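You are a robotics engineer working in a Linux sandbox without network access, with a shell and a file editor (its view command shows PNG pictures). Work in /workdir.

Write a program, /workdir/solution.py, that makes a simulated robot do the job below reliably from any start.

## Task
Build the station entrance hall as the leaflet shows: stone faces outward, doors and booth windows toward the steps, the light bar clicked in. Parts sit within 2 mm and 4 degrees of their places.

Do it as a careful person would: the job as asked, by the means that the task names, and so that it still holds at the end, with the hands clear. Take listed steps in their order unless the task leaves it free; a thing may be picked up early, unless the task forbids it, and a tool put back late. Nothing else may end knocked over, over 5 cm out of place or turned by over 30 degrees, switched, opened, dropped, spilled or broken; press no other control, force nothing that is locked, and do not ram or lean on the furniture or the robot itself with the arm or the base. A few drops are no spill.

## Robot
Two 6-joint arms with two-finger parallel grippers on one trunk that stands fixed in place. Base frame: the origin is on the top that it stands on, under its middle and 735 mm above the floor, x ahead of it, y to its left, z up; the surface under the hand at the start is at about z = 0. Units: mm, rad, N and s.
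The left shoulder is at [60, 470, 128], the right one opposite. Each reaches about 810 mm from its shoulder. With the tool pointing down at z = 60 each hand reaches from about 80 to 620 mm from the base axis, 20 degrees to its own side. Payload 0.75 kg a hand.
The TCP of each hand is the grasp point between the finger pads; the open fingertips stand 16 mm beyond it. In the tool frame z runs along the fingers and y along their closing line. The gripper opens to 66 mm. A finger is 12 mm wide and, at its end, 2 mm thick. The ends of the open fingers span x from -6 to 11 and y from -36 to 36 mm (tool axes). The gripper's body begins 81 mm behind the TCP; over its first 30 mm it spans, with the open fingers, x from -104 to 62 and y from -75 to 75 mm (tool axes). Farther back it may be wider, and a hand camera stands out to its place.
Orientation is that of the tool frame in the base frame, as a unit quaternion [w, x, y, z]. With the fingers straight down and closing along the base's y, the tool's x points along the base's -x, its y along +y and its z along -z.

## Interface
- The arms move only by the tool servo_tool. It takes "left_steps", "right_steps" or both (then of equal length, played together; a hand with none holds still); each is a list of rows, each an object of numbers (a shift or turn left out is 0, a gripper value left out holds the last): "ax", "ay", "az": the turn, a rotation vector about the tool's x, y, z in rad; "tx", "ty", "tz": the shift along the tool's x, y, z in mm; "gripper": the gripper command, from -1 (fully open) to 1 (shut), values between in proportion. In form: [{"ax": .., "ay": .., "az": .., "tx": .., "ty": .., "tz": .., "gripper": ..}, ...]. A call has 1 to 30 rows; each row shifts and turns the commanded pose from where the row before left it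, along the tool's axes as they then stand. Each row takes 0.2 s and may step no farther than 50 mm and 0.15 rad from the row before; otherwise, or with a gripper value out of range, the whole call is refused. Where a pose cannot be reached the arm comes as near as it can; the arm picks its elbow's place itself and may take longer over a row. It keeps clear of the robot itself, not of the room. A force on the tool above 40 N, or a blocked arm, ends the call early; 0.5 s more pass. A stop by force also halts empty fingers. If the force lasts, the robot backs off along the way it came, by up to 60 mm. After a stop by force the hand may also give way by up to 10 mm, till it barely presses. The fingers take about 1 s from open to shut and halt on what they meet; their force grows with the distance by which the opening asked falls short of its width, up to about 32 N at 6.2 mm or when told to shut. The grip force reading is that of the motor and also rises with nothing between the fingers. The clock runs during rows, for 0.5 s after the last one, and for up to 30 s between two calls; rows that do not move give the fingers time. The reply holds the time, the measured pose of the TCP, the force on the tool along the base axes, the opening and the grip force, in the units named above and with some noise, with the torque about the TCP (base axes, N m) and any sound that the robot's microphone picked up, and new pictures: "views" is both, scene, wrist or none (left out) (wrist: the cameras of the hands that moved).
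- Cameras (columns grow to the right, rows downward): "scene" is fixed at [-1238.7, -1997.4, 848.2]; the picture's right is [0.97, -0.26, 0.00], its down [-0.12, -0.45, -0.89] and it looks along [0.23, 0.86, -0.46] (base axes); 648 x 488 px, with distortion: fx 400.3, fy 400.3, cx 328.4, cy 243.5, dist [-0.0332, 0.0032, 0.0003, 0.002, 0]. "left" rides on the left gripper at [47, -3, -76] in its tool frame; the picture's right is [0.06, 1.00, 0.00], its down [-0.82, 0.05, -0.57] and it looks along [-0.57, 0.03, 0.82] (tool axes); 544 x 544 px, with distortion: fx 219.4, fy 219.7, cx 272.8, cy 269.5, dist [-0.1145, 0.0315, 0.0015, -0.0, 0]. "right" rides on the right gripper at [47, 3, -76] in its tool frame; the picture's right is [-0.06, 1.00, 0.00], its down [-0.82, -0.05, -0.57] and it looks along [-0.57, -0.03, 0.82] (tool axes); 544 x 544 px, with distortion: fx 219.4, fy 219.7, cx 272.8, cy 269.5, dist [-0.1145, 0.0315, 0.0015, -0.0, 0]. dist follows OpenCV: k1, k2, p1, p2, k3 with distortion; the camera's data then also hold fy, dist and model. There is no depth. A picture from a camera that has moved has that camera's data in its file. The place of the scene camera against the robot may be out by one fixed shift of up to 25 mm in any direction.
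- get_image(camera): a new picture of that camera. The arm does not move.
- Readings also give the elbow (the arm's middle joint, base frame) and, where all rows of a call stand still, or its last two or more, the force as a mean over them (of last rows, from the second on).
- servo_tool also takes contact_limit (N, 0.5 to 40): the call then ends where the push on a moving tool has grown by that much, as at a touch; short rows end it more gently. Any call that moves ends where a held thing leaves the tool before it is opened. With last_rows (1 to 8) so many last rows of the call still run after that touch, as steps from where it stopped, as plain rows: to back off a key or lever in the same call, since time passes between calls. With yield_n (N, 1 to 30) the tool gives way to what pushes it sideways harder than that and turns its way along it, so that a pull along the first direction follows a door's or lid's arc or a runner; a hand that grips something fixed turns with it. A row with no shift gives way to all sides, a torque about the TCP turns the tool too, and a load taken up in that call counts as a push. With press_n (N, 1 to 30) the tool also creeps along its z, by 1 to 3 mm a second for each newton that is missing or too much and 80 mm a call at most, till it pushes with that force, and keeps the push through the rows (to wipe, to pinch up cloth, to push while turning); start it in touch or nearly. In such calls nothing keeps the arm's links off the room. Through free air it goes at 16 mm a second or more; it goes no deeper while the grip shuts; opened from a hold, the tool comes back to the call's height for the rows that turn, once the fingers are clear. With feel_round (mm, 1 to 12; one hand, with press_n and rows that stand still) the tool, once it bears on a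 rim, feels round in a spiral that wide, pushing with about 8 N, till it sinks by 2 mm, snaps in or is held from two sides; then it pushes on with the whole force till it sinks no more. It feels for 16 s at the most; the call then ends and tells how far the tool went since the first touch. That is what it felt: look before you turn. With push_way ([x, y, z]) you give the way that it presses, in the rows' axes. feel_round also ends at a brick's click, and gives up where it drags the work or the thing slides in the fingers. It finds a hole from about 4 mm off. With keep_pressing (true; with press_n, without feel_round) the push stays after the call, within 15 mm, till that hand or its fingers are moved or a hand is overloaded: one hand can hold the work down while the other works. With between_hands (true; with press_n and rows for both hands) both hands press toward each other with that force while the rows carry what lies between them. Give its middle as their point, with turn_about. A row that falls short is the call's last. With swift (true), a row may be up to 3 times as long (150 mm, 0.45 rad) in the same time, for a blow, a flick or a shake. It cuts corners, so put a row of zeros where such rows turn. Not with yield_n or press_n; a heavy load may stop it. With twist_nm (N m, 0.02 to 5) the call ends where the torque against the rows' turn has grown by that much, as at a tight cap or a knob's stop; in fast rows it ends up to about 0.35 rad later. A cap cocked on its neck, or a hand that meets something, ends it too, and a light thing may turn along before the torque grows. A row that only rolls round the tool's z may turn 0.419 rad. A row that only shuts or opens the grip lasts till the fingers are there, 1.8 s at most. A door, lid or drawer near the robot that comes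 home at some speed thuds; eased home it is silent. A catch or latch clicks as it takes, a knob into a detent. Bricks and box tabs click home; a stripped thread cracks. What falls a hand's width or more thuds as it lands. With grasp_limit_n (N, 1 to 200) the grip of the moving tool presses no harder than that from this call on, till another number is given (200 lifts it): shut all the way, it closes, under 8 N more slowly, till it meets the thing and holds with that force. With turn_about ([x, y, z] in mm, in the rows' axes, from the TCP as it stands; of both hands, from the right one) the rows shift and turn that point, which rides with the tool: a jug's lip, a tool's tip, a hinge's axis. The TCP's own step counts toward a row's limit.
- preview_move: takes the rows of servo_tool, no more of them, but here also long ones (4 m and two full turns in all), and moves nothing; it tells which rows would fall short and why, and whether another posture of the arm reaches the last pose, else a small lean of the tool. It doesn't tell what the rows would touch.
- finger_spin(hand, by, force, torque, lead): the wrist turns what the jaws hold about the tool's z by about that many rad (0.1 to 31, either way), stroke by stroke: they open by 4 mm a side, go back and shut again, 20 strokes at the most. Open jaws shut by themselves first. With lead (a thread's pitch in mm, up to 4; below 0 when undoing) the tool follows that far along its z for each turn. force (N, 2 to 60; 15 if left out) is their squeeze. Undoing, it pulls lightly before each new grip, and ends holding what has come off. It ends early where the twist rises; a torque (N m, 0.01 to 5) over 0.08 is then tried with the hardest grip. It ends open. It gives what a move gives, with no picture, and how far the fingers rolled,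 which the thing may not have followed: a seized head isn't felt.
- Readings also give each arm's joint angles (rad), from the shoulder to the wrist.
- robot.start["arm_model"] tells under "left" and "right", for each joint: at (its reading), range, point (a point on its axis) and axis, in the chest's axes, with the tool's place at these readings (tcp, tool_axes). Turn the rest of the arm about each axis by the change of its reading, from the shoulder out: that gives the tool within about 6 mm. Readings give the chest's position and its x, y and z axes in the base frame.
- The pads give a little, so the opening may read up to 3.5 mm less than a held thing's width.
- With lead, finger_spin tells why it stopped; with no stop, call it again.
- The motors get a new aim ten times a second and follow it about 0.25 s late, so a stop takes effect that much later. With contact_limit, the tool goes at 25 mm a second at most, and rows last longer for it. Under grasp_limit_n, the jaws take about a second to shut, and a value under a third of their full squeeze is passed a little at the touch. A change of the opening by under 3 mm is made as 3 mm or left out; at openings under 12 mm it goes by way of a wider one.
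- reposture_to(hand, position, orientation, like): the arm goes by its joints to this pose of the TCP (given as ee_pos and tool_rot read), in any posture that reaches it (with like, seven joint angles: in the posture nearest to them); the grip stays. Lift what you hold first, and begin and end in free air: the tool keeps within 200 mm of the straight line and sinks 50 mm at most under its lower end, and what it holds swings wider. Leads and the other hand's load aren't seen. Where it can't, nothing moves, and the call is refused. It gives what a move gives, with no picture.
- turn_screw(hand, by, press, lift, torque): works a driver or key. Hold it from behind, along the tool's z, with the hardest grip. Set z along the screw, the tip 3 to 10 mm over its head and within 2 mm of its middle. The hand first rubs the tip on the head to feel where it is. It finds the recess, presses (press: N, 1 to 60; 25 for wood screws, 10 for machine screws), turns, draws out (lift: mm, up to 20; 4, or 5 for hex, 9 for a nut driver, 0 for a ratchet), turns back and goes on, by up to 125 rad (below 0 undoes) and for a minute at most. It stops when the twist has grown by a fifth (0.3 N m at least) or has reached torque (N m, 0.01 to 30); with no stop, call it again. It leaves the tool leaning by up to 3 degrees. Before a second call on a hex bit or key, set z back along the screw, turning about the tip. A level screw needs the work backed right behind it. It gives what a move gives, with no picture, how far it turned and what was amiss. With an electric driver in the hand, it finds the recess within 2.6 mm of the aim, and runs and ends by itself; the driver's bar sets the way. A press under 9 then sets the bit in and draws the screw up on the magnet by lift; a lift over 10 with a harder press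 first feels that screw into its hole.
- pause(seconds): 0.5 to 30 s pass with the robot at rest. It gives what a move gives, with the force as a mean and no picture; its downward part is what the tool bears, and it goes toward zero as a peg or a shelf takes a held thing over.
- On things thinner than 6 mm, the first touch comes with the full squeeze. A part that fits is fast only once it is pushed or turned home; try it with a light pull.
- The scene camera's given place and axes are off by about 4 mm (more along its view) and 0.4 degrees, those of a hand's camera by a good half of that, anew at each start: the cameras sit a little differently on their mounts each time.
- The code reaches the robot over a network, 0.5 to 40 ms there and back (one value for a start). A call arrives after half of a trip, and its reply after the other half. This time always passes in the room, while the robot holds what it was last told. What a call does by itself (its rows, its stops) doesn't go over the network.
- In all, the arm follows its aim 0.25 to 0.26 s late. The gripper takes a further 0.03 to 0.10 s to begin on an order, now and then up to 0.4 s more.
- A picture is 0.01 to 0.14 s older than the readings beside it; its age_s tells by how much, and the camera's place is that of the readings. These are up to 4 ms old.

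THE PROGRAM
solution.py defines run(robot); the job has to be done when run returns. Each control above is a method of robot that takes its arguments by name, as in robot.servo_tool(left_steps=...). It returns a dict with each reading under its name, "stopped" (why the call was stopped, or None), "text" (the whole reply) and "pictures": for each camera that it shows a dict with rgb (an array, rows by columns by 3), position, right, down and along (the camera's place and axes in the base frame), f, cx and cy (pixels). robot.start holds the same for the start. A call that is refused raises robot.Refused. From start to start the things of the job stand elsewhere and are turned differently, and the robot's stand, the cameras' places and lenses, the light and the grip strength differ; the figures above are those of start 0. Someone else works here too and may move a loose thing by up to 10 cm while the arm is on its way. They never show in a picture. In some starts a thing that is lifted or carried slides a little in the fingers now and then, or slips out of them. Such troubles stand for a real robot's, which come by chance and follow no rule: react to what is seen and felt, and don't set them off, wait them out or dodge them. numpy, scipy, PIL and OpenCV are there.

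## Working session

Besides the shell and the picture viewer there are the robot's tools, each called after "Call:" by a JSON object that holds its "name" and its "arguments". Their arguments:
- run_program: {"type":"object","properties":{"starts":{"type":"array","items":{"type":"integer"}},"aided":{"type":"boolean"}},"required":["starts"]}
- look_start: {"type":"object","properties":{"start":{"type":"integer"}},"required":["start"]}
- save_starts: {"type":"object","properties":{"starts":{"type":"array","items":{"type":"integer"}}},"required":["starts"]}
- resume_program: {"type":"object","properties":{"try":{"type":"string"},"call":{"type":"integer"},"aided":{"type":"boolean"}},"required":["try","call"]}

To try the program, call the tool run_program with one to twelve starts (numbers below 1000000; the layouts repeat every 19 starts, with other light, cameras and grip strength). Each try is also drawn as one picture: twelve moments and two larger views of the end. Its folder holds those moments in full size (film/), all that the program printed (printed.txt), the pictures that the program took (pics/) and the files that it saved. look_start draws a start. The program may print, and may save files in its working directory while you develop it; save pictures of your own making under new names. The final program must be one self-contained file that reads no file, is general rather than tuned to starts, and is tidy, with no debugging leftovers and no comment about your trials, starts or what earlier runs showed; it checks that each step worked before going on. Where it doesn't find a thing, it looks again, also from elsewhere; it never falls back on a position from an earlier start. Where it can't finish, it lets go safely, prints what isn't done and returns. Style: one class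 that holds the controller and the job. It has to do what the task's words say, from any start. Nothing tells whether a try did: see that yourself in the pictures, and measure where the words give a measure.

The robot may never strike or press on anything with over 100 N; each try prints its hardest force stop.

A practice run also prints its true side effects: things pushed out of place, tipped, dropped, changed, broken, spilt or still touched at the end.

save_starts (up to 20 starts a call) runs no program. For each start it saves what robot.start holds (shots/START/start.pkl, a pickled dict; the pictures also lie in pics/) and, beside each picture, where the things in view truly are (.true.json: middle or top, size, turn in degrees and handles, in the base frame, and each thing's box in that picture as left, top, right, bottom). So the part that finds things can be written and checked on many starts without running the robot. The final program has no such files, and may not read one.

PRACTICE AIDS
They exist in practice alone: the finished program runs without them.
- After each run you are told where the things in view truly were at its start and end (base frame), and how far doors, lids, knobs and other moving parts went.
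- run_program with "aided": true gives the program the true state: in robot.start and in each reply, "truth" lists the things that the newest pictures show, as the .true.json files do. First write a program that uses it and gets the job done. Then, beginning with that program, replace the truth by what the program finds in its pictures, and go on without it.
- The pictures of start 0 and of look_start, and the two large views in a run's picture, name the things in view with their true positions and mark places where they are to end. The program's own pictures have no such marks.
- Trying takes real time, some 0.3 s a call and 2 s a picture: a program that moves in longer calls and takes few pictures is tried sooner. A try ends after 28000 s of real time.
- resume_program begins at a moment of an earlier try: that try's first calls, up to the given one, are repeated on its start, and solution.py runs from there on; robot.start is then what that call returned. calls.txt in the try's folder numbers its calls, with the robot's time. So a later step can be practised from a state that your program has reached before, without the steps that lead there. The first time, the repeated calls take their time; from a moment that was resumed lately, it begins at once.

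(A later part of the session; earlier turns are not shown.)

```bash
cd /workdir && sed -n 960,1340p solution.py
```

```text
        return self.shoulder_error(arm) @ chain(arm.name, q + self.joint_error(arm, q))[0]

    def eye(self, arm):
        """The camera's pose in the tool's frame."""
        return nudge(arm.mount, self.errors[arm.slot][18:])

    def readings_for(self, arm, T, limits=EASY_RANGE):
        """The joint readings at which the tool is truly at T, or None out of range."""
        q = joints_of(arm.name, inverse(self.shoulder_error(arm)) @ T)
        if q is None:
            return None
        q = q - self.joint_error(arm, q - self.joint_error(arm, q))
        q[5] = (q[5] + np.pi) % (2 * np.pi) - np.pi
        return q if ((q > limits[0]) & (q < limits[1])).all() else None

    def camera(self, arm, q):
        """The camera's pose at these readings and how it depends on the arm's errors."""
        B = self.shoulder_error(arm)
        T, points, axes = chain(arm.name, q + self.joint_error(arm, q))
        T = B @ T
        C = T @ self.eye(arm)
        J = jacobian(carry(B, points), axes @ B[:3, :3].T, C[:3, 3])
        rates = np.zeros((6, len(self.errors)))
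        rates[:, arm.slot] = np.hstack([J, J * gravity_torques(arm.name, q), lever(SHOULDER[arm.name], C),
                                        np.kron(np.eye(2), T[:3, :3])])
        return C, rates

    def learn(self, view):
        """Refits the arms' errors, given one more view whose true pose has been found."""
        seen = np.linalg.inv(view.spread) - view.info
        place = nudge(view.T, np.linalg.solve(seen + 1e-4 * np.eye(6), view.info @ offset(view.T, view.prior)))
        self.fixes.append((view.arm, view.q, place, np.linalg.solve(np.eye(6) + seen @ MODEL_NOISE, seen)))
        early = sum(arm is view.arm for arm, *_ in self.fixes) < 6
        for _ in range(3 if early else 1):
            H = np.linalg.inv(ERROR_PRIOR)
            pull = -H @ self.errors
            for arm, q, T, info in self.fixes:
                C, J = self.camera(arm, q)
                miss = offset(T, C)
                weighted = J.T @ info / (1 if early else 1 + miss @ info @ miss / 60)
                H, pull = H + weighted @ J, pull + weighted @ miss
            self.doubt = np.linalg.inv(H)
            self.errors = self.errors + self.doubt @ pull
        for fixture in self.scenery[1:len(ROOM)]:
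            fixture.T = self.shoulder_error(self.right)

    def blank(self, arm, q, beside=None):
        """The view that an arm's camera has at these readings, and the other arm at those, still without a picture."""
        (C, J), other = self.camera(arm, q), self.other(arm)
        beside = other.q if beside is None else beside
        screens = self.limbs(arm, q, arm.opening) + self.limbs(other, beside, other.opening)
        return Record(arm=arm, q=q, lens=arm.lens, T=C, prior=C, screens=screens, eye=self.eye(arm),
                      jaws=(arm.opening / 2 + 3.5) * (arm.held is not None),
                      info=np.linalg.inv(J @ self.doubt @ J.T + 4 * MODEL_NOISE))

    def snap(self, arm):
        """A view with its picture. Each camera's gains are set by the mat, which fills much of its first ones."""
        view = self.blank(arm, arm.q)
        rgb = self.robot.get_image(camera=arm.name)['pictures'][arm.name]['rgb']
        arm.greens = (arm.greens + [greenest(rgb)])[:5]
        lack = np.log(1.05 * COLOURS[MAT] / np.maximum(np.median(arm.greens, 0), 1))
        view.image = np.minimum(rgb * np.exp(lack - np.clip(lack, -0.08, 0.08)) + 0.5, 255).astype(np.uint8)
        return view

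    # ---- motion

    def rows(self, arm, poses, stretch=1):
        """The steps of the tool that lead its command through these poses."""
        rows, T = [], chain(arm.name, arm.aim)[0]
        for pose in poses:
            way = offset(pose, T)
            n = int(max(np.linalg.norm(way[:3]) / 48, np.linalg.norm(way[3:]) / 0.145) / stretch) + 1
            for _ in range(n):
                row = np.r_[way[:3] @ T[:3, :3], way[3:] @ T[:3, :3]] / n
                rows.append(dict(zip(('tx', 'ty', 'tz', 'ax', 'ay', 'az'), row.tolist())))
                T = nudge(T, way / n)
        return rows

    def send(self, arm, aims, rest=0, **options):
        """Plays joint aims as rows; returns why the robot stopped early, if it did."""
        rows = self.rows(arm, [chain(arm.name, aim)[0] for aim in aims])
        rows += [{'tz': 0.0}] * rest
        for i in range(0, len(rows), 30):
            self.read(self.robot.servo_tool(**{arm.name + '_steps': rows[i:i + 30]}, **options))
            if 'out of reach' in self.reply['text']:
                arm.aim = arm.q + FRICTION_MIDDLE
                self.spurned.append(arm.grip)
                raise RuntimeError('the arm fell short')
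            if self.reply['stopped']:
                break
        arm.aim = aims[-1] if len(aims) else arm.aim
        return self.reply['stopped']

    def follow(self, arm, path, rest=0, touching=False, **options):
        """Leads the joints along a path of readings, each ahead by the lag that friction causes."""
        aims, at, aim, lead = [], arm.q, arm.aim, arm.aim - arm.q
        for q in path:
            moves = np.abs(q - at) > 0.05 * DEG
            lead = np.where(moves, FRICTION_MIDDLE + np.sign(q - at) * FRICTION_BAND, lead)
            aim, at = np.where(moves, q + lead, aim), np.where(moves, q, at)
            aims.append(aim)
        stopped = self.send(arm, aims, rest, **options)
        if stopped:
            arm.aim = arm.q + FRICTION_MIDDLE
        elif not touching:
            lag = arm.aim - arm.q
            lag = np.where(moves, lag + 0.6 * (lead - lag), lag)
            arm.aim = arm.q + np.clip(lag, FRICTION_MIDDLE - 1.3 * FRICTION_BAND,
                                      FRICTION_MIDDLE + 1.3 * FRICTION_BAND)
        return stopped

    def straight(self, arm, start, goal, step=30):
        """The readings along a straight way of the tool, or None where they leave the range."""
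        way = offset(goal, start)
        n = int(max(np.linalg.norm(way[:3]) / step, np.linalg.norm(way[3:]) / (step * 0.004))) + 1
        path = [self.readings_for(arm, nudge(start, way * (i + 1) / n), FULL_RANGE) for i in range(n)]
        return None if any(q is None for q in path) else path

    def glide(self, arm, goal, step=30, **options):
        """Takes the tool straight to the goal, or just short of it at the arm's full stretch."""
        for short in (0, 3):
            path = self.straight(arm, self.tool(arm), shifted(goal, inward(arm.name, goal) * short), step)
            if path is not None:
                return self.follow(arm, path, **options)
        raise RuntimeError('a pose is out of reach')

    def grip(self, arm, opening, **options):
        order = float(np.clip(1 - opening / 33, -1, 1))
        self.read(self.robot.servo_tool(**{arm.name + '_steps': [{'gripper': order}]}, **options))

    # ---- planning

    def limbs(self, arm, q, opening):
        """The hand and the forearm as bodies, at these readings."""
        B = self.shoulder_error(arm)
        T, points, axes = chain(arm.name, q + self.joint_error(arm, q))
        forearm = frame(points[3], np.c_[np.cross(axes[4], axes[3]), axes[4], axes[3]])
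        return hand_bodies(B @ T, opening) + [body(LOWER_ARM, B @ forearm)]

    def obstacles(self, arm, but=None, things=None):
        other = self.other(arm)
        return (self.scenery + self.keep_out + self.limbs(other, other.q, other.opening)
                + [thing for thing in things or self.things if thing is not but and thing is not arm.held])

    def room(self, arm, path, sag=0):
        """The clearance of the arm, and of what it holds even if that slides down by sag, at these readings."""
        clouds = []
        for q in path:
            bodies = self.limbs(arm, q, arm.opening)
            load = carry(bodies[0].T @ arm.hold, arm.held.shape.probes) if arm.held else np.zeros((0, 3))
            clouds.append(np.vstack([cloud(bodies), load, load[::2] - Z * sag]))
        return clearance(np.array(clouds), self.obstacles(arm))

    def leg(self, arm, a, b, margin, sag):
        """Readings from one stop to the next, closer together where it is tight; None if it is too tight.

        From an end to a stop above it the tool only has to keep its clearance, and if the arm is long enough,
        it rises before it bends aside.
        """
        path = np.linspace(a.q, b.q, int(np.abs(b.q - a.q) @ JOINT_LEVERS / 22) + 2)
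        if a.end is b.end:
            rise = a.rise + b.rise
            bend = [self.readings_for(arm, shifted(a.end, rise * (t ** 2.5, t ** 2.5, t)), FULL_RANGE)
                    for t in np.linspace(0, 1, int(np.abs(rise).sum() / 9) + 2)]
            if all(q is not None for q in bend):
                path = np.array(bend[::-1] if a.rise.any() else bend)
        moves = np.abs(np.diff(path, axis=0))
        way = np.r_[0, np.cumsum(moves @ JOINT_LEVERS)] * (a.end is not b.end)
        need = np.minimum(margin, np.minimum(a.room + 0.15 * way, b.room + 0.15 * (way[-1] - way)) - 1.5)
        if len(path) > 3 and (self.room(arm, path[3::6], sag) < need[3::6]).any():
            return None
        room = self.room(arm, path, sag)
        if (room < need).any():
            return None
        times = np.maximum(moves @ JOINT_LEVERS / np.clip(3 * room[1:], 20, 75), moves.max(1) / 0.14)
        times = np.r_[0, np.cumsum(times + 1e-6)]
        ticks = np.linspace(0, times[-1], int(times[-1]) + 2)[1:]
        return list(np.array([np.interp(ticks, times, joint) for joint in path.T]).T) + [b.q]

    def routes(self, arm, start, goal, margins, sag):
        """Clear ways between two sets of readings, by way of stops above them; roomy and short ones first."""
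        ends, legs = [], {}
        for q in (start, goal):
            T = self.tool(arm, q)
            backs = (0, 70, 150) if nearness(T[:3, 3], SHOULDER[arm.name]) > 270 else (0, -40, -100)
            rises = [Z * up + inward(arm.name, T) * back for up, back in product((25, 70, 120, 190), backs)]
            stops = [Record(q=q, rise=0 * Z, end=T)]
            vias = [self.readings_for(arm, shifted(T, rise)) for rise in rises]
            stops += [Record(q=via, rise=rise, end=T) for rise, via in zip(rises, vias)
                      if via is not None and np.abs(via - q).max() < 1.5]
            for stop, room in zip(stops, self.room(arm, [stop.q for stop in stops], sag)):
                stop.room = room
            ends.append([stop for stop in stops if stop.q is q or stop.room > 8])
        ways = [[ends[0][0], a, b, ends[1][0]] for a, b in product(*ends)]
        ways.sort(key=lambda way: (np.abs(np.diff([stop.q for stop in way], axis=0)) @ JOINT_LEVERS).sum())
        for margin, way in product(margins, ways):
            pairs = {(id(a), id(b), margin): (a, b, margin) for a, b in zip(way, way[1:]) if a is not b}
            for key in sorted(pairs, key=lambda key: key not in legs):
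                if key not in legs:
                    legs[key] = self.leg(arm, *pairs[key], sag)
                if legs[key] is None:
                    break
            else:
                yield [q for key in pairs for q in legs[key]]

    def allowed(self, arm, path):
        """Whether the robot finds that this path from here keeps clear of its own body."""
        picks = np.unique((np.linspace(0, 1, 28) ** 1.3 * (len(path) - 1)).round().astype(int))
        poses = [chain(arm.name, path[i] + FRICTION_MIDDLE)[0] for i in picks]
        poses = [shifted(T, inward(arm.name, T) * min(1.5 * i, self.reserve)) for i, T in enumerate(poses)]
        rows = self.rows(arm, poses, 20)
        try:
            return 'every row is in reach' in self.robot.preview_move(**{arm.name + '_steps': rows})['text']
        except self.robot.Refused:
            return True

    def travel(self, arm, goal, then=()):
        """Takes the arm to these readings by a clear way; False if there is none."""
        demands = [(MARGINS, SAG), ((8, 4), 0)] if arm.held else [(MARGINS, 0)]
        for path in islice((path for demand in demands for path in self.routes(arm, arm.q, goal, *demand)), 3):
            if self.allowed(arm, path + list(then)):
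                if self.follow(arm, path):
                    raise RuntimeError('the arm was stopped on its way: ' + self.reply['stopped'])
                return True
        return False

    def viewpoints(self, arm, target, distances, bearing, slants, turns=(0, -40, 40, -80, 80, -130, 130)):
        """Readings from which the hand's camera sees the target, with the camera's place."""
        toward = np.arctan2(*(target - SHOULDER[arm.name])[1::-1])
        for distance, slant, turn in product(distances, slants, turns):
            R = downward((toward if bearing is None else bearing) + turn * DEG, slant * DEG)
            sight = np.array([0, -0.55, 1]) / np.hypot(0.55, 1)
            T = frame(target - R @ carry(self.eye(arm), sight * distance), R)
            q = self.readings_for(arm, T)
            if q is not None:
                yield q, carry(T, self.eye(arm)[:3, 3])

    # ---- finding things

    def floor(self, points):
        """The height of the table, the mat or the plate under these points."""
        if self.plate is None:
            return np.full(points.shape[:-1], MAT_TOP)
        heights, local = np.zeros(points.shape[:-1]), carry(inverse(self.plate.T), points)[..., :2]
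        for s, top in ((MAT_BOARD, MAT_TOP), (PLATE, PLATE_TOP)):
            heights[((local > s.low[:2]) & (local < s.high[:2])).all(-1)] = top
        return heights

    def grounded(self, form, poses):
        """These poses, raised or lowered till the shape touches the floor."""
        probes = form.probes[::len(form.probes) // 150 + 1]
        points = np.vstack([probes, form.corners]) @ poses[:, :3, :3].transpose(0, 2, 1) + poses[:, None, :3, 3]
        poses[:, 2, 3] -= (points[..., 2] - self.floor(points)).min(1)
        return poses

    def landed(self, form, T):
        """Where a part comes to rest from T: on the floor, or on its seat if that is high and stands under it."""
        for step in STEPS:
            site, support = self.plate.T @ site_of(step), COLUMN if form is FRAME else step.base
            standing = any(thing.done and thing.shape is support for thing in self.things)
            if step.form is form and standing and nearness(T[:3, 3], site[:3, 3]) < 20 and T[2, 3] > site[2, 3] - 10:
                return shifted(T, Z * (site[2, 3] + 3 - T[2, 3]))
        return self.grounded(form, T[None].copy())[0]

    def search(self, views, form, spots, rest, wrong):
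        """The pose on the floor near these spots, and away from the wrong places, that best explains the views.

        The shape is tried lying as in the rotation rest and leaning from there; without rest, upright.
        """
        rng, size, n = self.random, form.high - form.low, 1200
        poses = np.tile(frame() if rest is None else frame(R=rest), (n, 1, 1))
        poses = spun(poses, rng.uniform(0, 7, (n, 1)) * Z, form)
        inner = form.middle + 0.8 * (rng.choice(form.skin.points, n) - form.middle)
        poses[:, :3, 3] = rng.choice(spots, n) - (poses[:, :3, :3] @ inner[..., None])[..., 0]

        def vary(parents, scale):
            m = len(parents)
            turns = rng.normal(size=(m, 3)) * scale * 12 / (size.max() * 0.4 + 25)
            turns[:, :2] *= 0.6 * (rng.random((m, 1)) < 0.4) * (rest is not None)
            turns[:, 2] += (rng.random(m) < 0.15) * rng.integers(1, 4, m) * np.pi / 2
            young = spun(parents, turns, form)
            young[:, :2, 3] += rng.normal(size=(m, 2)) * rng.random((m, 1)) * scale * (6 + size.max() / 10)
            return self.grounded(form, young)

        def rate(poses, thin):
            middles = poses[:, :3, :3] @ form.middle + poses[:, :3, 3]
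            return evidence(views, form, poses, thin)[0] - 1e6 * (nearness(middles, wrong) < 20)

        return evolve(self.grounded(form, poses), rate, vary)

    def likely_spots(self, views, form, near, wrong):
        """Places on the floor, drawn by how well their colours speak for the shape."""
        spots = np.mgrid[-20:560:5.0, -700:300:5.0, 0:1].reshape(3, -1).T
        spots = spots[(nearness(spots, wrong) > 25) & (near is None or nearness(spots, near) < 20 + max(form.high))]
        if not len(spots):
            return spots
        spots[:, 2] = self.floor(spots)
        hope = np.max([promise(views, form, spots + Z * h) for h in {7, max(0.6 * form.high[2], 7)}], 0) ** 3
        return self.random.choice(spots, 500, p=hope / hope.sum()) if hope.any() else spots[:0]

    def find_plate(self, view):
        """Looks for the base plate in a view, and sets up the work board around it."""
        wrong = []
        digest(view, self.scenery + [body(MAT_EVERYWHERE, frame())])
        for _ in range(4):
            spots = self.likely_spots([view], PLATE, None, wrong)
            if not len(spots):
                break
            T = self.search([view], PLATE, spots, None, wrong)
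            self.plate = body(PLATE, T, place=T)
            self.scenery += [body(form, T) for form in BOARD] + [self.plate]
            if self.align(view) and np.linalg.norm(carry(view.prior @ inverse(view.T), T[:3, 3]) - T[:3, 3]) < 50:
                self.learn(view)
                return True
            view.T = view.prior
            self.plate, self.scenery = None, self.scenery[:len(ROOM)]
            wrong += list(carry(T, np.mgrid[-75:76:25, -50:51:25, 0:1].reshape(3, -1).T))
        return False

    def align(self, view):
        """Finds where a view was truly taken from, by what is known to be in it; False if it can't."""
        spread = np.linalg.inv(view.info)
        doubt = np.sqrt(np.trace(spread[3:, 3:]) + np.trace(spread[:3, :3]) / 300 ** 2)
        known = [self.plate] + [thing for thing in self.things if thing.done or view.arm is self.left]
        if doubt > 1.2 * DEG:
            def vary(parents, scale):
                slips = self.random.multivariate_normal(np.zeros(6), spread, len(parents))
                return np.array([view.T @ inverse(nudge(view.T, x * scale * 0.4)) for x in slips]) @ parents

            blind = Record(**vars(view))
            digest(blind, self.scenery[:len(ROOM) + 1])
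            blind.reach[blind.stuff != HIDDEN] = np.inf
            seeming = evolve(vary(np.tile(self.plate.T, (2500, 1, 1)), 2.5),
                             lambda poses, thin: evidence([blind], PLATE, poses, thin)[0], vary)
            view.T = self.plate.T @ inverse(seeming) @ view.T
            fit([view], [self.plate], self.scenery + self.things)
            fit([view], known, self.scenery + self.things)
        fit([view], known, self.scenery + self.things)
        return view.share > (0.7 if doubt > 1.2 * DEG else 0.6) and view.count > 25

    def register(self, view):
        """Learns from a view where it shows enough of what is known."""
        if self.align(view):
            self.learn(view)
        else:
            view.T = view.prior

    def refine(self, views, thing, info):
        """Fits a loose thing's pose to views that are taken as true."""
        thing.prior, thing.info = thing.T, info
        fit([Record(**dict(vars(view), info=None)) for view in views], [thing], self.scenery + self.things)
        thing.info = None
        if thing.T[2, 2] > np.cos(3 * DEG):
            level = frame(thing.T[:3, 3], spin(Z * heading(thing.T)))
            thing.T = shifted(level, (thing.T[:3, :3] - level[:3, :3]) @ thing.shape.middle)

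    def appraise(self, views, form, T):
        """A part fitted to digested views from this pose, with a merit from 0 to about 1."""
        T = face_up(T) if form is BAR and lamps_up(views, T) else T
        thing, level = body(form, T, done=False, racked=False), T[2, 2] > 0.9999
        self.refine(views, thing, tightness((4, 4, 1), (0.05, 0.05, 6) if level else 6))
        front, doors = marks(views, thing)
        if front < -0.25 * level:
            thing.T = thing.T @ HALF_TURN
        thing.front = abs(front)
        (gain,), (area,) = evidence(views, form, thing.T[None])
        outlined = thing.share > 0.68 and thing.count > 60 and area > 1500 and gain > 0
        coloured = gain > max((0.5 if form is BAR else 0.9) * area, 300)
        middle = carry(inverse(self.plate.T) @ thing.T, [form.middle])
        free = gap(LEAFLET, middle)[0] > 8 and abs(middle[0, 0]) < WORK_REACH
        plausible = free and (outlined or coloured) and (doors > 0) == (form is DOOR_WALL)
        afloat = max(abs(thing.T[2, 3] - self.landed(form, thing.T)[2, 3]) - 3, 0)
        rolled = form is BAR and lamps_up(views, thing.T) != (thing.T[2, 2] > 0.9)
        thing.merit = plausible * (thing.share + 0.05 * (gain / (area + 1) - 2) + 0.07 * level
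                                   - 0.03 * afloat - 0.3 * rolled)
        return thing

    def locate(self, views, form, least, guess=None, wrong=()):
        """A part of this shape and at least this merit in the digested views, near the guess if any; or None."""
        wrong, near = list(wrong), None if guess is None else carry(guess, form.middle)
        racks = [self.plate.T @ upright(x, y, MAT_TOP - PLATE_TOP) for w, _, x, y in RACKS
```

```bash
cd /workdir && sed -n 1340,1720p solution.py
```

```text
        racks = [self.plate.T @ upright(x, y, MAT_TOP - PLATE_TOP) for w, _, x, y in RACKS
                 if abs(2 * form.high[0] - w) < 1 and form.high[2] > 90]
        tries = []
        for T in sorted(racks, key=lambda T: -evidence(views, form, T[None])[0][0])[:2] if guess is None else [guess]:
            tries.append(self.appraise(views, form, T))
            if tries[-1].merit > (0.45 if guess is None else 0.65) and max(form.high) > 50:
                tries[-1].racked = guess is None
                return tries[-1]
        rests = [spin(v * np.pi / 2) for v in (0 * X, X, 2 * X, Y, -X, -Y)[:{1: 6, 2: 4}.get(form.turns, 3)]]
        for _ in range(3 if near is None and least < SURE else 1):
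            spots = self.likely_spots(views, form, near, wrong)
            for rest in ([None] + rests) * bool(len(spots)):
                tries.append(self.appraise(views, form, self.search(views, form, spots, rest, wrong)))
                if tries[-1].merit > 0.8 and near is None:
                    break
            best = max(tries, key=lambda thing: thing.merit, default=None)
            if best is None or best.merit > least:
                return best
            wrong += [carry(thing.T, form.middle) for thing in tries]
        return None

    # ---- looking

    def other(self, arm):
        return self.left if arm is self.right else self.right

    def go_home(self, arm):
        home = self.readings_for(arm, HOMES[arm.name])
        return np.abs(home - arm.q).max() < 0.1 or self.travel(arm, home)

    def park(self, arm):
        if not self.go_home(arm):
            raise RuntimeError(f'the {arm.name} arm has no clear way back')

    def look(self, arm, target, distances, bearing=None, slants=(0, 20, 40), apart=(), blockers=()):
        """A view of the target from a free place that is apart from others, or None."""
        self.park(self.other(arm))
        for q, place in self.viewpoints(arm, target, distances, bearing, slants):
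            sightline = (target - place) / np.linalg.norm(target - place)
            hidden = cast(blockers, place, sightline[None])[0][0] < sightline @ (target - place)
            if not hidden and nearness(place, apart) > 90 and self.room(arm, [q])[0] > 12 and self.travel(arm, q):
                view = self.snap(arm)
                if self.plate is not None:
                    self.register(view)
                return view
        return None

    def calibrate(self, arm, need):
        """Looks at the plate from several sides, till the arm's errors are known."""
        looks = CALIBRATION_LOOKS[arm.name]
        for tries, (bearing, slant, distance) in enumerate(looks * 2):
            if tries >= len(looks) and sum(fix[0] is arm for fix in self.fixes) >= need:
                break
            distances = distance + 35 * (tries >= len(looks)) + np.array([0, 40, 90])
            view = self.look(arm, self.plate.T[:3, 3], distances, bearing * DEG, (slant, slant + 15))
            self.views += [view] * (view is not None)
        if sum(fix[0] is arm for fix in self.fixes) < need:
            raise RuntimeError(f'the {arm.name} camera cannot be set against the plate')

    def set_up(self):
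        """Finds the plate, calibrates both arms on it, and finds the parts."""
        for x, y in PLATE_LOOKS:
            view = self.look(self.right, np.array([x, y, 0]), (380, 340), 0) if self.plate is None else None
            if view is not None:
                self.find_plate(view)
        if self.plate is None:
            raise RuntimeError('the base plate is not in sight')
        self.calibrate(self.right, 6)
        self.survey(self.right, 0)
        self.calibrate(self.left, 3)
        for thing in [thing for thing in self.things if thing.merit < GOOD]:
            if any(thing is other for other in self.things):
                self.inspect(thing)
        if self.missing():
            self.survey(self.left, 0)
        self.keep_out = []

    def follow_board(self):
        """Finds the work board again after it has been pushed, and takes along all that stands on it."""
        centre, known = self.plate.T[:3, 3], [self.plate] + [thing for thing in self.things if thing.done]
        view = self.look(self.right, centre, (340, 380, 300), self.random.uniform(0, 2), (10, 25))
        if view is None:
            raise RuntimeError('the base plate is not in sight')
        slack = lever(centre, view.prior) * (7, 7, 0, 0, 0, 2 * DEG)
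        info, trials = np.linalg.inv(np.linalg.inv(view.info) + slack @ slack.T), []
        for x, y in product((0, -14, 14, -28, 28), repeat=2):
            T = shifted(view.prior, (x, y, 0))
            trials.append(Record(**dict(vars(view), T=T, prior=T, info=info)))
            fit(trials[-1:], known, self.scenery + self.things)
        best = max(trials, key=lambda trial: trial.share)
        if best.share < 0.5:
            raise RuntimeError('the base plate is not found again')
        T = view.prior @ inverse(best.T) @ self.plate.T
        shift = upright(*T[:2, 3], centre[2], heading(T)) @ inverse(self.plate.T)
        for thing in self.scenery[len(ROOM):] + [thing for thing in self.things if self.floor(thing.T[None, :3, 3])]:
            thing.T = shift @ thing.T
        for thing in known:
            thing.place = shift @ thing.place
        self.views, self.adrift = [], False

    def missing(self):
        """The shapes of the parts that are not accounted for, the largest first."""
        forms = [s.form for s in STEPS]
        for thing in self.things:
            del forms[[form is thing.shape for form in forms].index(True)]
        return sorted(forms, key=lambda form: -form.skin.areas.sum())

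    def survey(self, arm, turn):
        """Looks over an arm's side of the table, and takes in the missing parts that show."""
        for x, y, bearing in SURVEYS[arm.name]:
            view = self.look(arm, np.array([x, y, 0]), (280, 320, 370), (bearing + turn) * DEG)
            self.views += [view] * (view is not None)
        self.take_in(self.views)

    def take_in(self, views):
        for view in views:
            digest(view, self.scenery + self.things)
        for least in (SURE, self.standard):
            for form in self.missing():
                thing = self.locate(views, form, least, None, self.mirages.get(form.name, []))
                if thing is not None:
                    self.things.append(thing)
                    for view in views:
                        paint(view, [thing])

    def forget(self, thing):
        self.things = [other for other in self.things if other is not thing]

    def close_views(self, thing):
        """Two views of a part from close by: low ones of a tall part, and one at the booth's front or back."""
        form, views, tall = thing.shape, [], abs(thing.T[2, 2]) * thing.shape.high[2] > 60
        middle = carry(thing.T, form.middle)
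        distances = np.array([130, 170, 220]) + 0.6 * max(form.high) + 40 * tall
        arms = sorted(self.arms, key=lambda arm: nearness(middle, SHOULDER[arm.name]) - 120 * (arm is self.right))
        for arm, slants in ((arms[0], (40, 20, 0) if tall or form is BOOTH else (10, 30, -15)),
                            (arms[0], (30, -20, 10, 50) if tall else (-15, 10, 30, 50)), (arms[1], (30, 10, 50))):
            if len(views) < 2:
                face = thing.T[:3, 1] * np.sign(thing.T[:3, 1] @ (middle - SHOULDER[arm.name]))
                bearing = np.arctan2(face[1], face[0]) if form is BOOTH and not views else None
                view = self.look(arm, middle, distances, bearing, slants, [v.T[:3, 3] for v in views],
                                 [other for other in self.things if other is not thing])
                views += [view] * (view is not None)
        return views

    def oust(self, views, thing):
        """Takes in another small part in the place of a doubtful find, if it explains the views clearly better."""
        doubtful = [other for other in self.things if not other.done and other.merit < GOOD]
        for form in (BOOTH, TURRET, DOME, BENCH):
            rivals = [other for other in doubtful if other.shape is form]
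            missing = any(form is other for other in self.missing())
            wanted = form is not thing.shape and (missing or rivals)
            better = self.locate(views, form, thing.merit + 0.1, thing.T) if wanted else None
            if better is not None:
                if not missing:
                    self.forget(min(rivals, key=lambda other: other.merit))
                self.things.append(better)
                return True
        return False

    def inspect(self, thing):
        """Looks at a loose part from close by; returns it as it is found now, or None."""
        form, views = thing.shape, self.close_views(thing)
        self.forget(thing)
        for view in views:
            digest(view, self.scenery + self.things)
        found = self.locate(views, form, self.standard - 0.1 * (thing.merit > 0.55), thing.T) if views else None
        if found is None and views:
            found = self.locate(views, form, self.standard)
        if found is not None and found.merit < GOOD and max(form.high) < 45 and self.oust(views, found):
            thing, found = found, None
        if found is None:
            self.mirages.setdefault(form.name, []).append(carry(thing.T, form.middle))
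        else:
            if found.T[:3, 1] @ thing.T[:3, 1] < -0.9 and ('wall' in form.name or found.front < thing.front):
                found.T = found.T @ HALF_TURN
            found.front = max(found.front, thing.front)
            self.things.append(found)
        return found

    def loose(self, form):
        """A loose part of this shape, just seen from close by; the table is searched for it if need be."""
        searches = [(arm, turn) for turn in (0, 50, -50) for arm in self.arms]
        while True:
            for _ in range(3):
                things = [thing for thing in self.things if thing.shape is form and not thing.done]
                if things:
                    thing = min(things, key=lambda t: (t.racked, nearness(t.T[:3, 3], self.plate.T[:3, 3])))
                    thing = thing if thing.racked else self.inspect(thing)
                    if thing is not None:
                        thing.racked = False
                        return thing
            if not searches:
                self.mirages, self.standard = {}, max(self.standard - 0.05, 0.3)
                raise RuntimeError(f'the {form.name} is not in sight')
            arm, turn = searches.pop(0)
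            self.views = self.views[-8:] * (len(searches) < 5)
            self.survey(arm, turn)

    # ---- choosing a grip

    def way_in(self, arm, T, grip):
        """The readings from above down to a grip on a part at T, or None."""
        G = T @ inverse(grip.hold)
        if not points_down(G):
            return None
        up = Z - G[2, 1] * G[:3, 1]
        path = [self.readings_for(arm, shifted(G, up * height)) for height in (0, 13, 26, HOVER)]
        return None if any(q is None for q in path) else path[::-1]

    def access(self, arm, thing, T, grip, later=None):
        """What it costs to have the hand at a grip on the thing at T; infinite where it can't be.

        With later, the parts are taken to stand as they do in that list.
        """
        path = self.way_in(arm, T, grip)
        if path is None:
            return np.inf
        limbs = [self.limbs(arm, q, grip.opening) for q in path]
        fingers, rest = (np.array([cloud(bodies[k]) for bodies in limbs]) for k in (slice(1, 3), slice(0, 4, 3)))
        obstacles = self.obstacles(arm, thing, later)
        low = [b for b in obstacles if carry(b.T, b.shape.box)[:, 2].max() < PLATE_TOP + 3 and not hasattr(b, 'done')]
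        if clearance(fingers[-1:], low)[0] < 0.8:
            return np.inf
        beside = clearance(fingers, [b for b in obstacles if all(b is not floor for floor in low)]).min()
        above = clearance(rest, obstacles).min() if beside > 2 else 0
        stretch, roll = max(0.7 - path[0][2], 0), abs(T[2, :3] @ grip.hold[1, :3])
        return 6 / beside + 20 / above + 4 * stretch + 3 * roll if above > 5 else np.inf

    def obscurity(self, thing, T, grip, later):
        """How much of a part's foot would be hidden from the camera of the right hand that holds it at T."""
        eye = carry(T @ inverse(grip.hold), self.eye(self.right)[:3, 3])
        ways = carry(T, thing.shape.box[::2] + Z * 9) - eye
        lengths = np.linalg.norm(ways, axis=1)
        bodies = [body(thing.shape, T)] + [other for other in later or self.things if other is not thing]
        return np.mean(cast(bodies, eye, ways / lengths[:, None])[0] < lengths - 1)

    def spare_places(self, thing, rest, later=None):
        """Poses with the rotation rest, turned about z, in which a thing would stand free on the floor."""
        form = thing.shape
        spots = np.mgrid[130:461:22.0, -560:101:22.0, 0:1].reshape(3, -1).T
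        spots[:, 2] = self.floor(spots)
        obstacles = [b for b in self.scenery + self.things + (later or [])
                     if b is not thing and b.shape is not ROOM[0] and b.shape is not MAT_BOARD]
        poses = np.array([shifted(frame(spot, R), -R @ form.middle)
                          for R in (spin(Z * yaw) @ rest for yaw in np.arange(0, 360, 30) * DEG) for spot in spots])
        poses = self.grounded(form, poses)
        outlines = form.probes[::len(form.probes) // 60 + 1]
        clouds = outlines @ poses[:, :3, :3].transpose(0, 2, 1) + poses[:, None, :3, 3]
        floors = np.concatenate([self.floor(clouds + 8 * v) for v in (X, -X, Y, -Y)], 1)
        room = clearance(clouds, obstacles, 45.0) * (np.ptp(floors, axis=1) == 0)
        faint = (floors[:, 0] == 0) * ('wall' in form.name or form is COLUMN)  # these hardly show against the table
        order = np.argsort(nearness(poses[:, :3, 3], (220, -230, 0)) / 8 - room + 60 * faint
                           + self.random.uniform(0, 12, len(room)))
        return poses[order[room[order] > 14]]

    def tipped(self, form, T, grip):
        """An upright pose, tipped a little if that lets the hand stand steeper; a squat part rights itself from it."""
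        G = T @ inverse(grip.hold)
        pitch = np.arcsin(np.cross(Z, G[:3, 2]) @ G[:3, 1])
        if abs(pitch) < 30 * DEG or T[2, 2] < 0.9 or form.high[2] > 45:
            return T
        return self.grounded(form, spun(T[None], np.sign(pitch) * 12 * DEG * G[None, :3, 1], form))[0]

    def handy(self, thing, T, later=None):
        """Whether one of the hands has an easy grip on the thing at T."""
        return any(grip.cost + self.access(arm, thing, T, grip, later) < EASY
                   for arm in self.arms for grip in grips_of(thing.shape) if grip.cost < EASY - 1)

    def plans(self, thing, goals, later=None):
        """Ways to bring a thing to one of the goals, or else nearer: arm, grip, pose, and whether it is a goal.

        With later, its turn is still to come, and it is only brought to where it can be had among these parts.
        """
        grips, ends, starts = grips_of(thing.shape), {}, {}

        def end(grip):
            if id(grip) not in ends:
                costs = [(self.access(self.right, thing, T, grip, later), T) for T in goals]
                if thing.shape is COLUMN:
                    costs = [(cost + self.obscurity(thing, T, grip, later), T) for cost, T in costs]
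                ends[id(grip)] = min(costs, key=lambda pair: pair[0])
            return ends[id(grip)]

        def start(arm, grip):
            if (arm.name, id(grip)) not in starts:
                starts[arm.name, id(grip)] = self.access(arm, thing, thing.T, grip)
            return starts[arm.name, id(grip)]

        def ranked(costed, lot):
            found = ((cost + grip.cost, grip) for cost, grip in costed if cost < np.inf)
            while batch := sorted(islice(found, lot), key=lambda pair: pair[0]):
                yield from (grip for _, grip in batch)

        fine = [grip for grip in grips if grip.cost < 4]
        for grip in ranked(((start(self.right, g) + end(g)[0], g) for g in fine
                            if not later and start(self.right, g) < np.inf), 16):
            yield self.right, grip, end(grip)[1], True
            starts['right', id(grip)] = np.inf
        sides = [thing.T[:3, :3]] + rests_of(thing.shape) if thing.T[2, 2] < 0.9 else []
        if nearness(thing.T[:3, 3], self.deposits) < 15:
            sides = sides[::-1]
        for choosy, rest in product((True, False), [UPRIGHT] + sides):
            facing = [grip for grip in grips if points_down(frame(R=rest) @ inverse(grip.hold))]
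            nexts = ([g for g in facing if g.cost < 4 and points_down(inverse(g.hold))] if rest[2, 2] < 0.5
                     else list(islice(ranked(((end(g)[0], g) for g in fine), 24), 8)))
            places = self.spare_places(thing, rest, later)
            for arm in self.arms:
                self.park(self.other(arm))
                placeless = 0
                for grip in ranked(((start(arm, g), g) for g in facing), 10):
                    pairs = ((T, self.tipped(thing.shape, T, grip)) for T in places)
                    for T, drop in islice((pair for pair in pairs if self.way_in(arm, pair[1], grip)), 120):
                        if self.access(arm, thing, drop, grip) < EASY and (
                                not choosy or any(self.access(self.right, thing, T, g, later) < 2 for g in nexts)):
                            yield arm, grip, drop, False
                            starts[arm.name, id(grip)] = np.inf
                            break
                    else:
                        placeless += 1
                        if placeless == 10:
                            break

    # ---- handling

    def check_grip(self, arm):
        if arm.opening < 0.55 * arm.width:
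            raise RuntimeError(f'the {arm.held.shape.name} has left the fingers')

    def bring(self, arm, T, step=10, **options):
        """Takes the held part straight to T; returns why the robot stopped early, if it did."""
        stopped = self.glide(arm, T @ inverse(arm.hold), step, **options)
        self.check_grip(arm)
        return stopped

    def settle(self, arm, T, bounds):
        """Leads the empty hand to T till it rests within one of these bounds in turn; False if it never does."""
        for bound in bounds:
            self.glide(arm, T, 10, rest=1)
            if arm.force[2] > BUMP:
                self.back_off(arm)
                raise RuntimeError('a finger has met something')
            if np.linalg.norm(offset(self.tool(arm), T)[:3]) < bound:
                return True
        return False

    def sight_grip(self, arm, thing, grip, trust):
        """Looks at a thing that is about to be taken; returns the tool's pose for the grip."""
        view, level, was, share = self.snap(arm), thing.T[2, 2] > 0.9999, thing.T, thing.share
        self.refine([view], thing, trust * tightness((2, 2, 0.7), (0.05, 0.05, 2) if level else 2.5))
        if thing.share < (max(share - 0.1, 0.5) if np.linalg.norm(offset(thing.T, was)[:3]) > 4.5 else 0.22):
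            raise RuntimeError(f'the {thing.shape.name} is no longer where it was')
        return thing.T @ inverse(grip.hold)

    def grasp(self, arm, thing, grip):
        """Shuts the fingers on a thing; False if the hand finds no way to it."""
        path, arm.grip = self.way_in(arm, thing.T, grip), grip
        self.park(self.other(arm))
        if abs(arm.opening - grip.opening) > 0.5:
            self.grip(arm, grip.opening)
        if not self.travel(arm, path[0], path[1:]):
            return False
        G = self.sight_grip(arm, thing, grip, 1)
        for height, bounds in ((27, (2, 2.5, 3, 3.5)), (13, (3, 4))):
            self.settle(arm, shifted(G, (Z - G[2, 1] * G[:3, 1]) * height), bounds)
        G = self.sight_grip(arm, thing, grip, 4)
        if not self.settle(arm, G, (1.3, 1.3, 1.6, 2, 2.5, 3, 3.5, 4)):
            raise RuntimeError(f'the hand does not come to rest at the {thing.shape.name}')
        for sink in (1.5, 2.5, 3.5) * (thing.shape is BAR):  # so flat a part is taken as deep as the floor allows
            if offset(self.tool(arm), G)[2] > -0.4:
                self.glide(arm, shifted(G, -Z * sink), 3, rest=1, touching=True)
        hold = inverse(self.tool(arm)) @ thing.T
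        self.grip(arm, 0, grasp_limit_n=SQUEEZES.get(thing.shape.name, 200))
        if not -6 < arm.opening - grip.width < 2.5 or arm.opening < 2:
            raise RuntimeError(f'the fingers did not get hold of the {thing.shape.name}')
        arm.held, arm.hold, arm.width = thing, squared(hold, grip), arm.opening
        arm.seen, arm.origin = inverse(self.eye(arm)) @ arm.hold, thing.T
        return True

    def slide(self, arm):
        """How far the held part is from where the pads should have it."""
        return np.linalg.norm(carry(arm.hold @ inverse(arm.grip.hold), PAD_MIDDLE) - PAD_MIDDLE)
```

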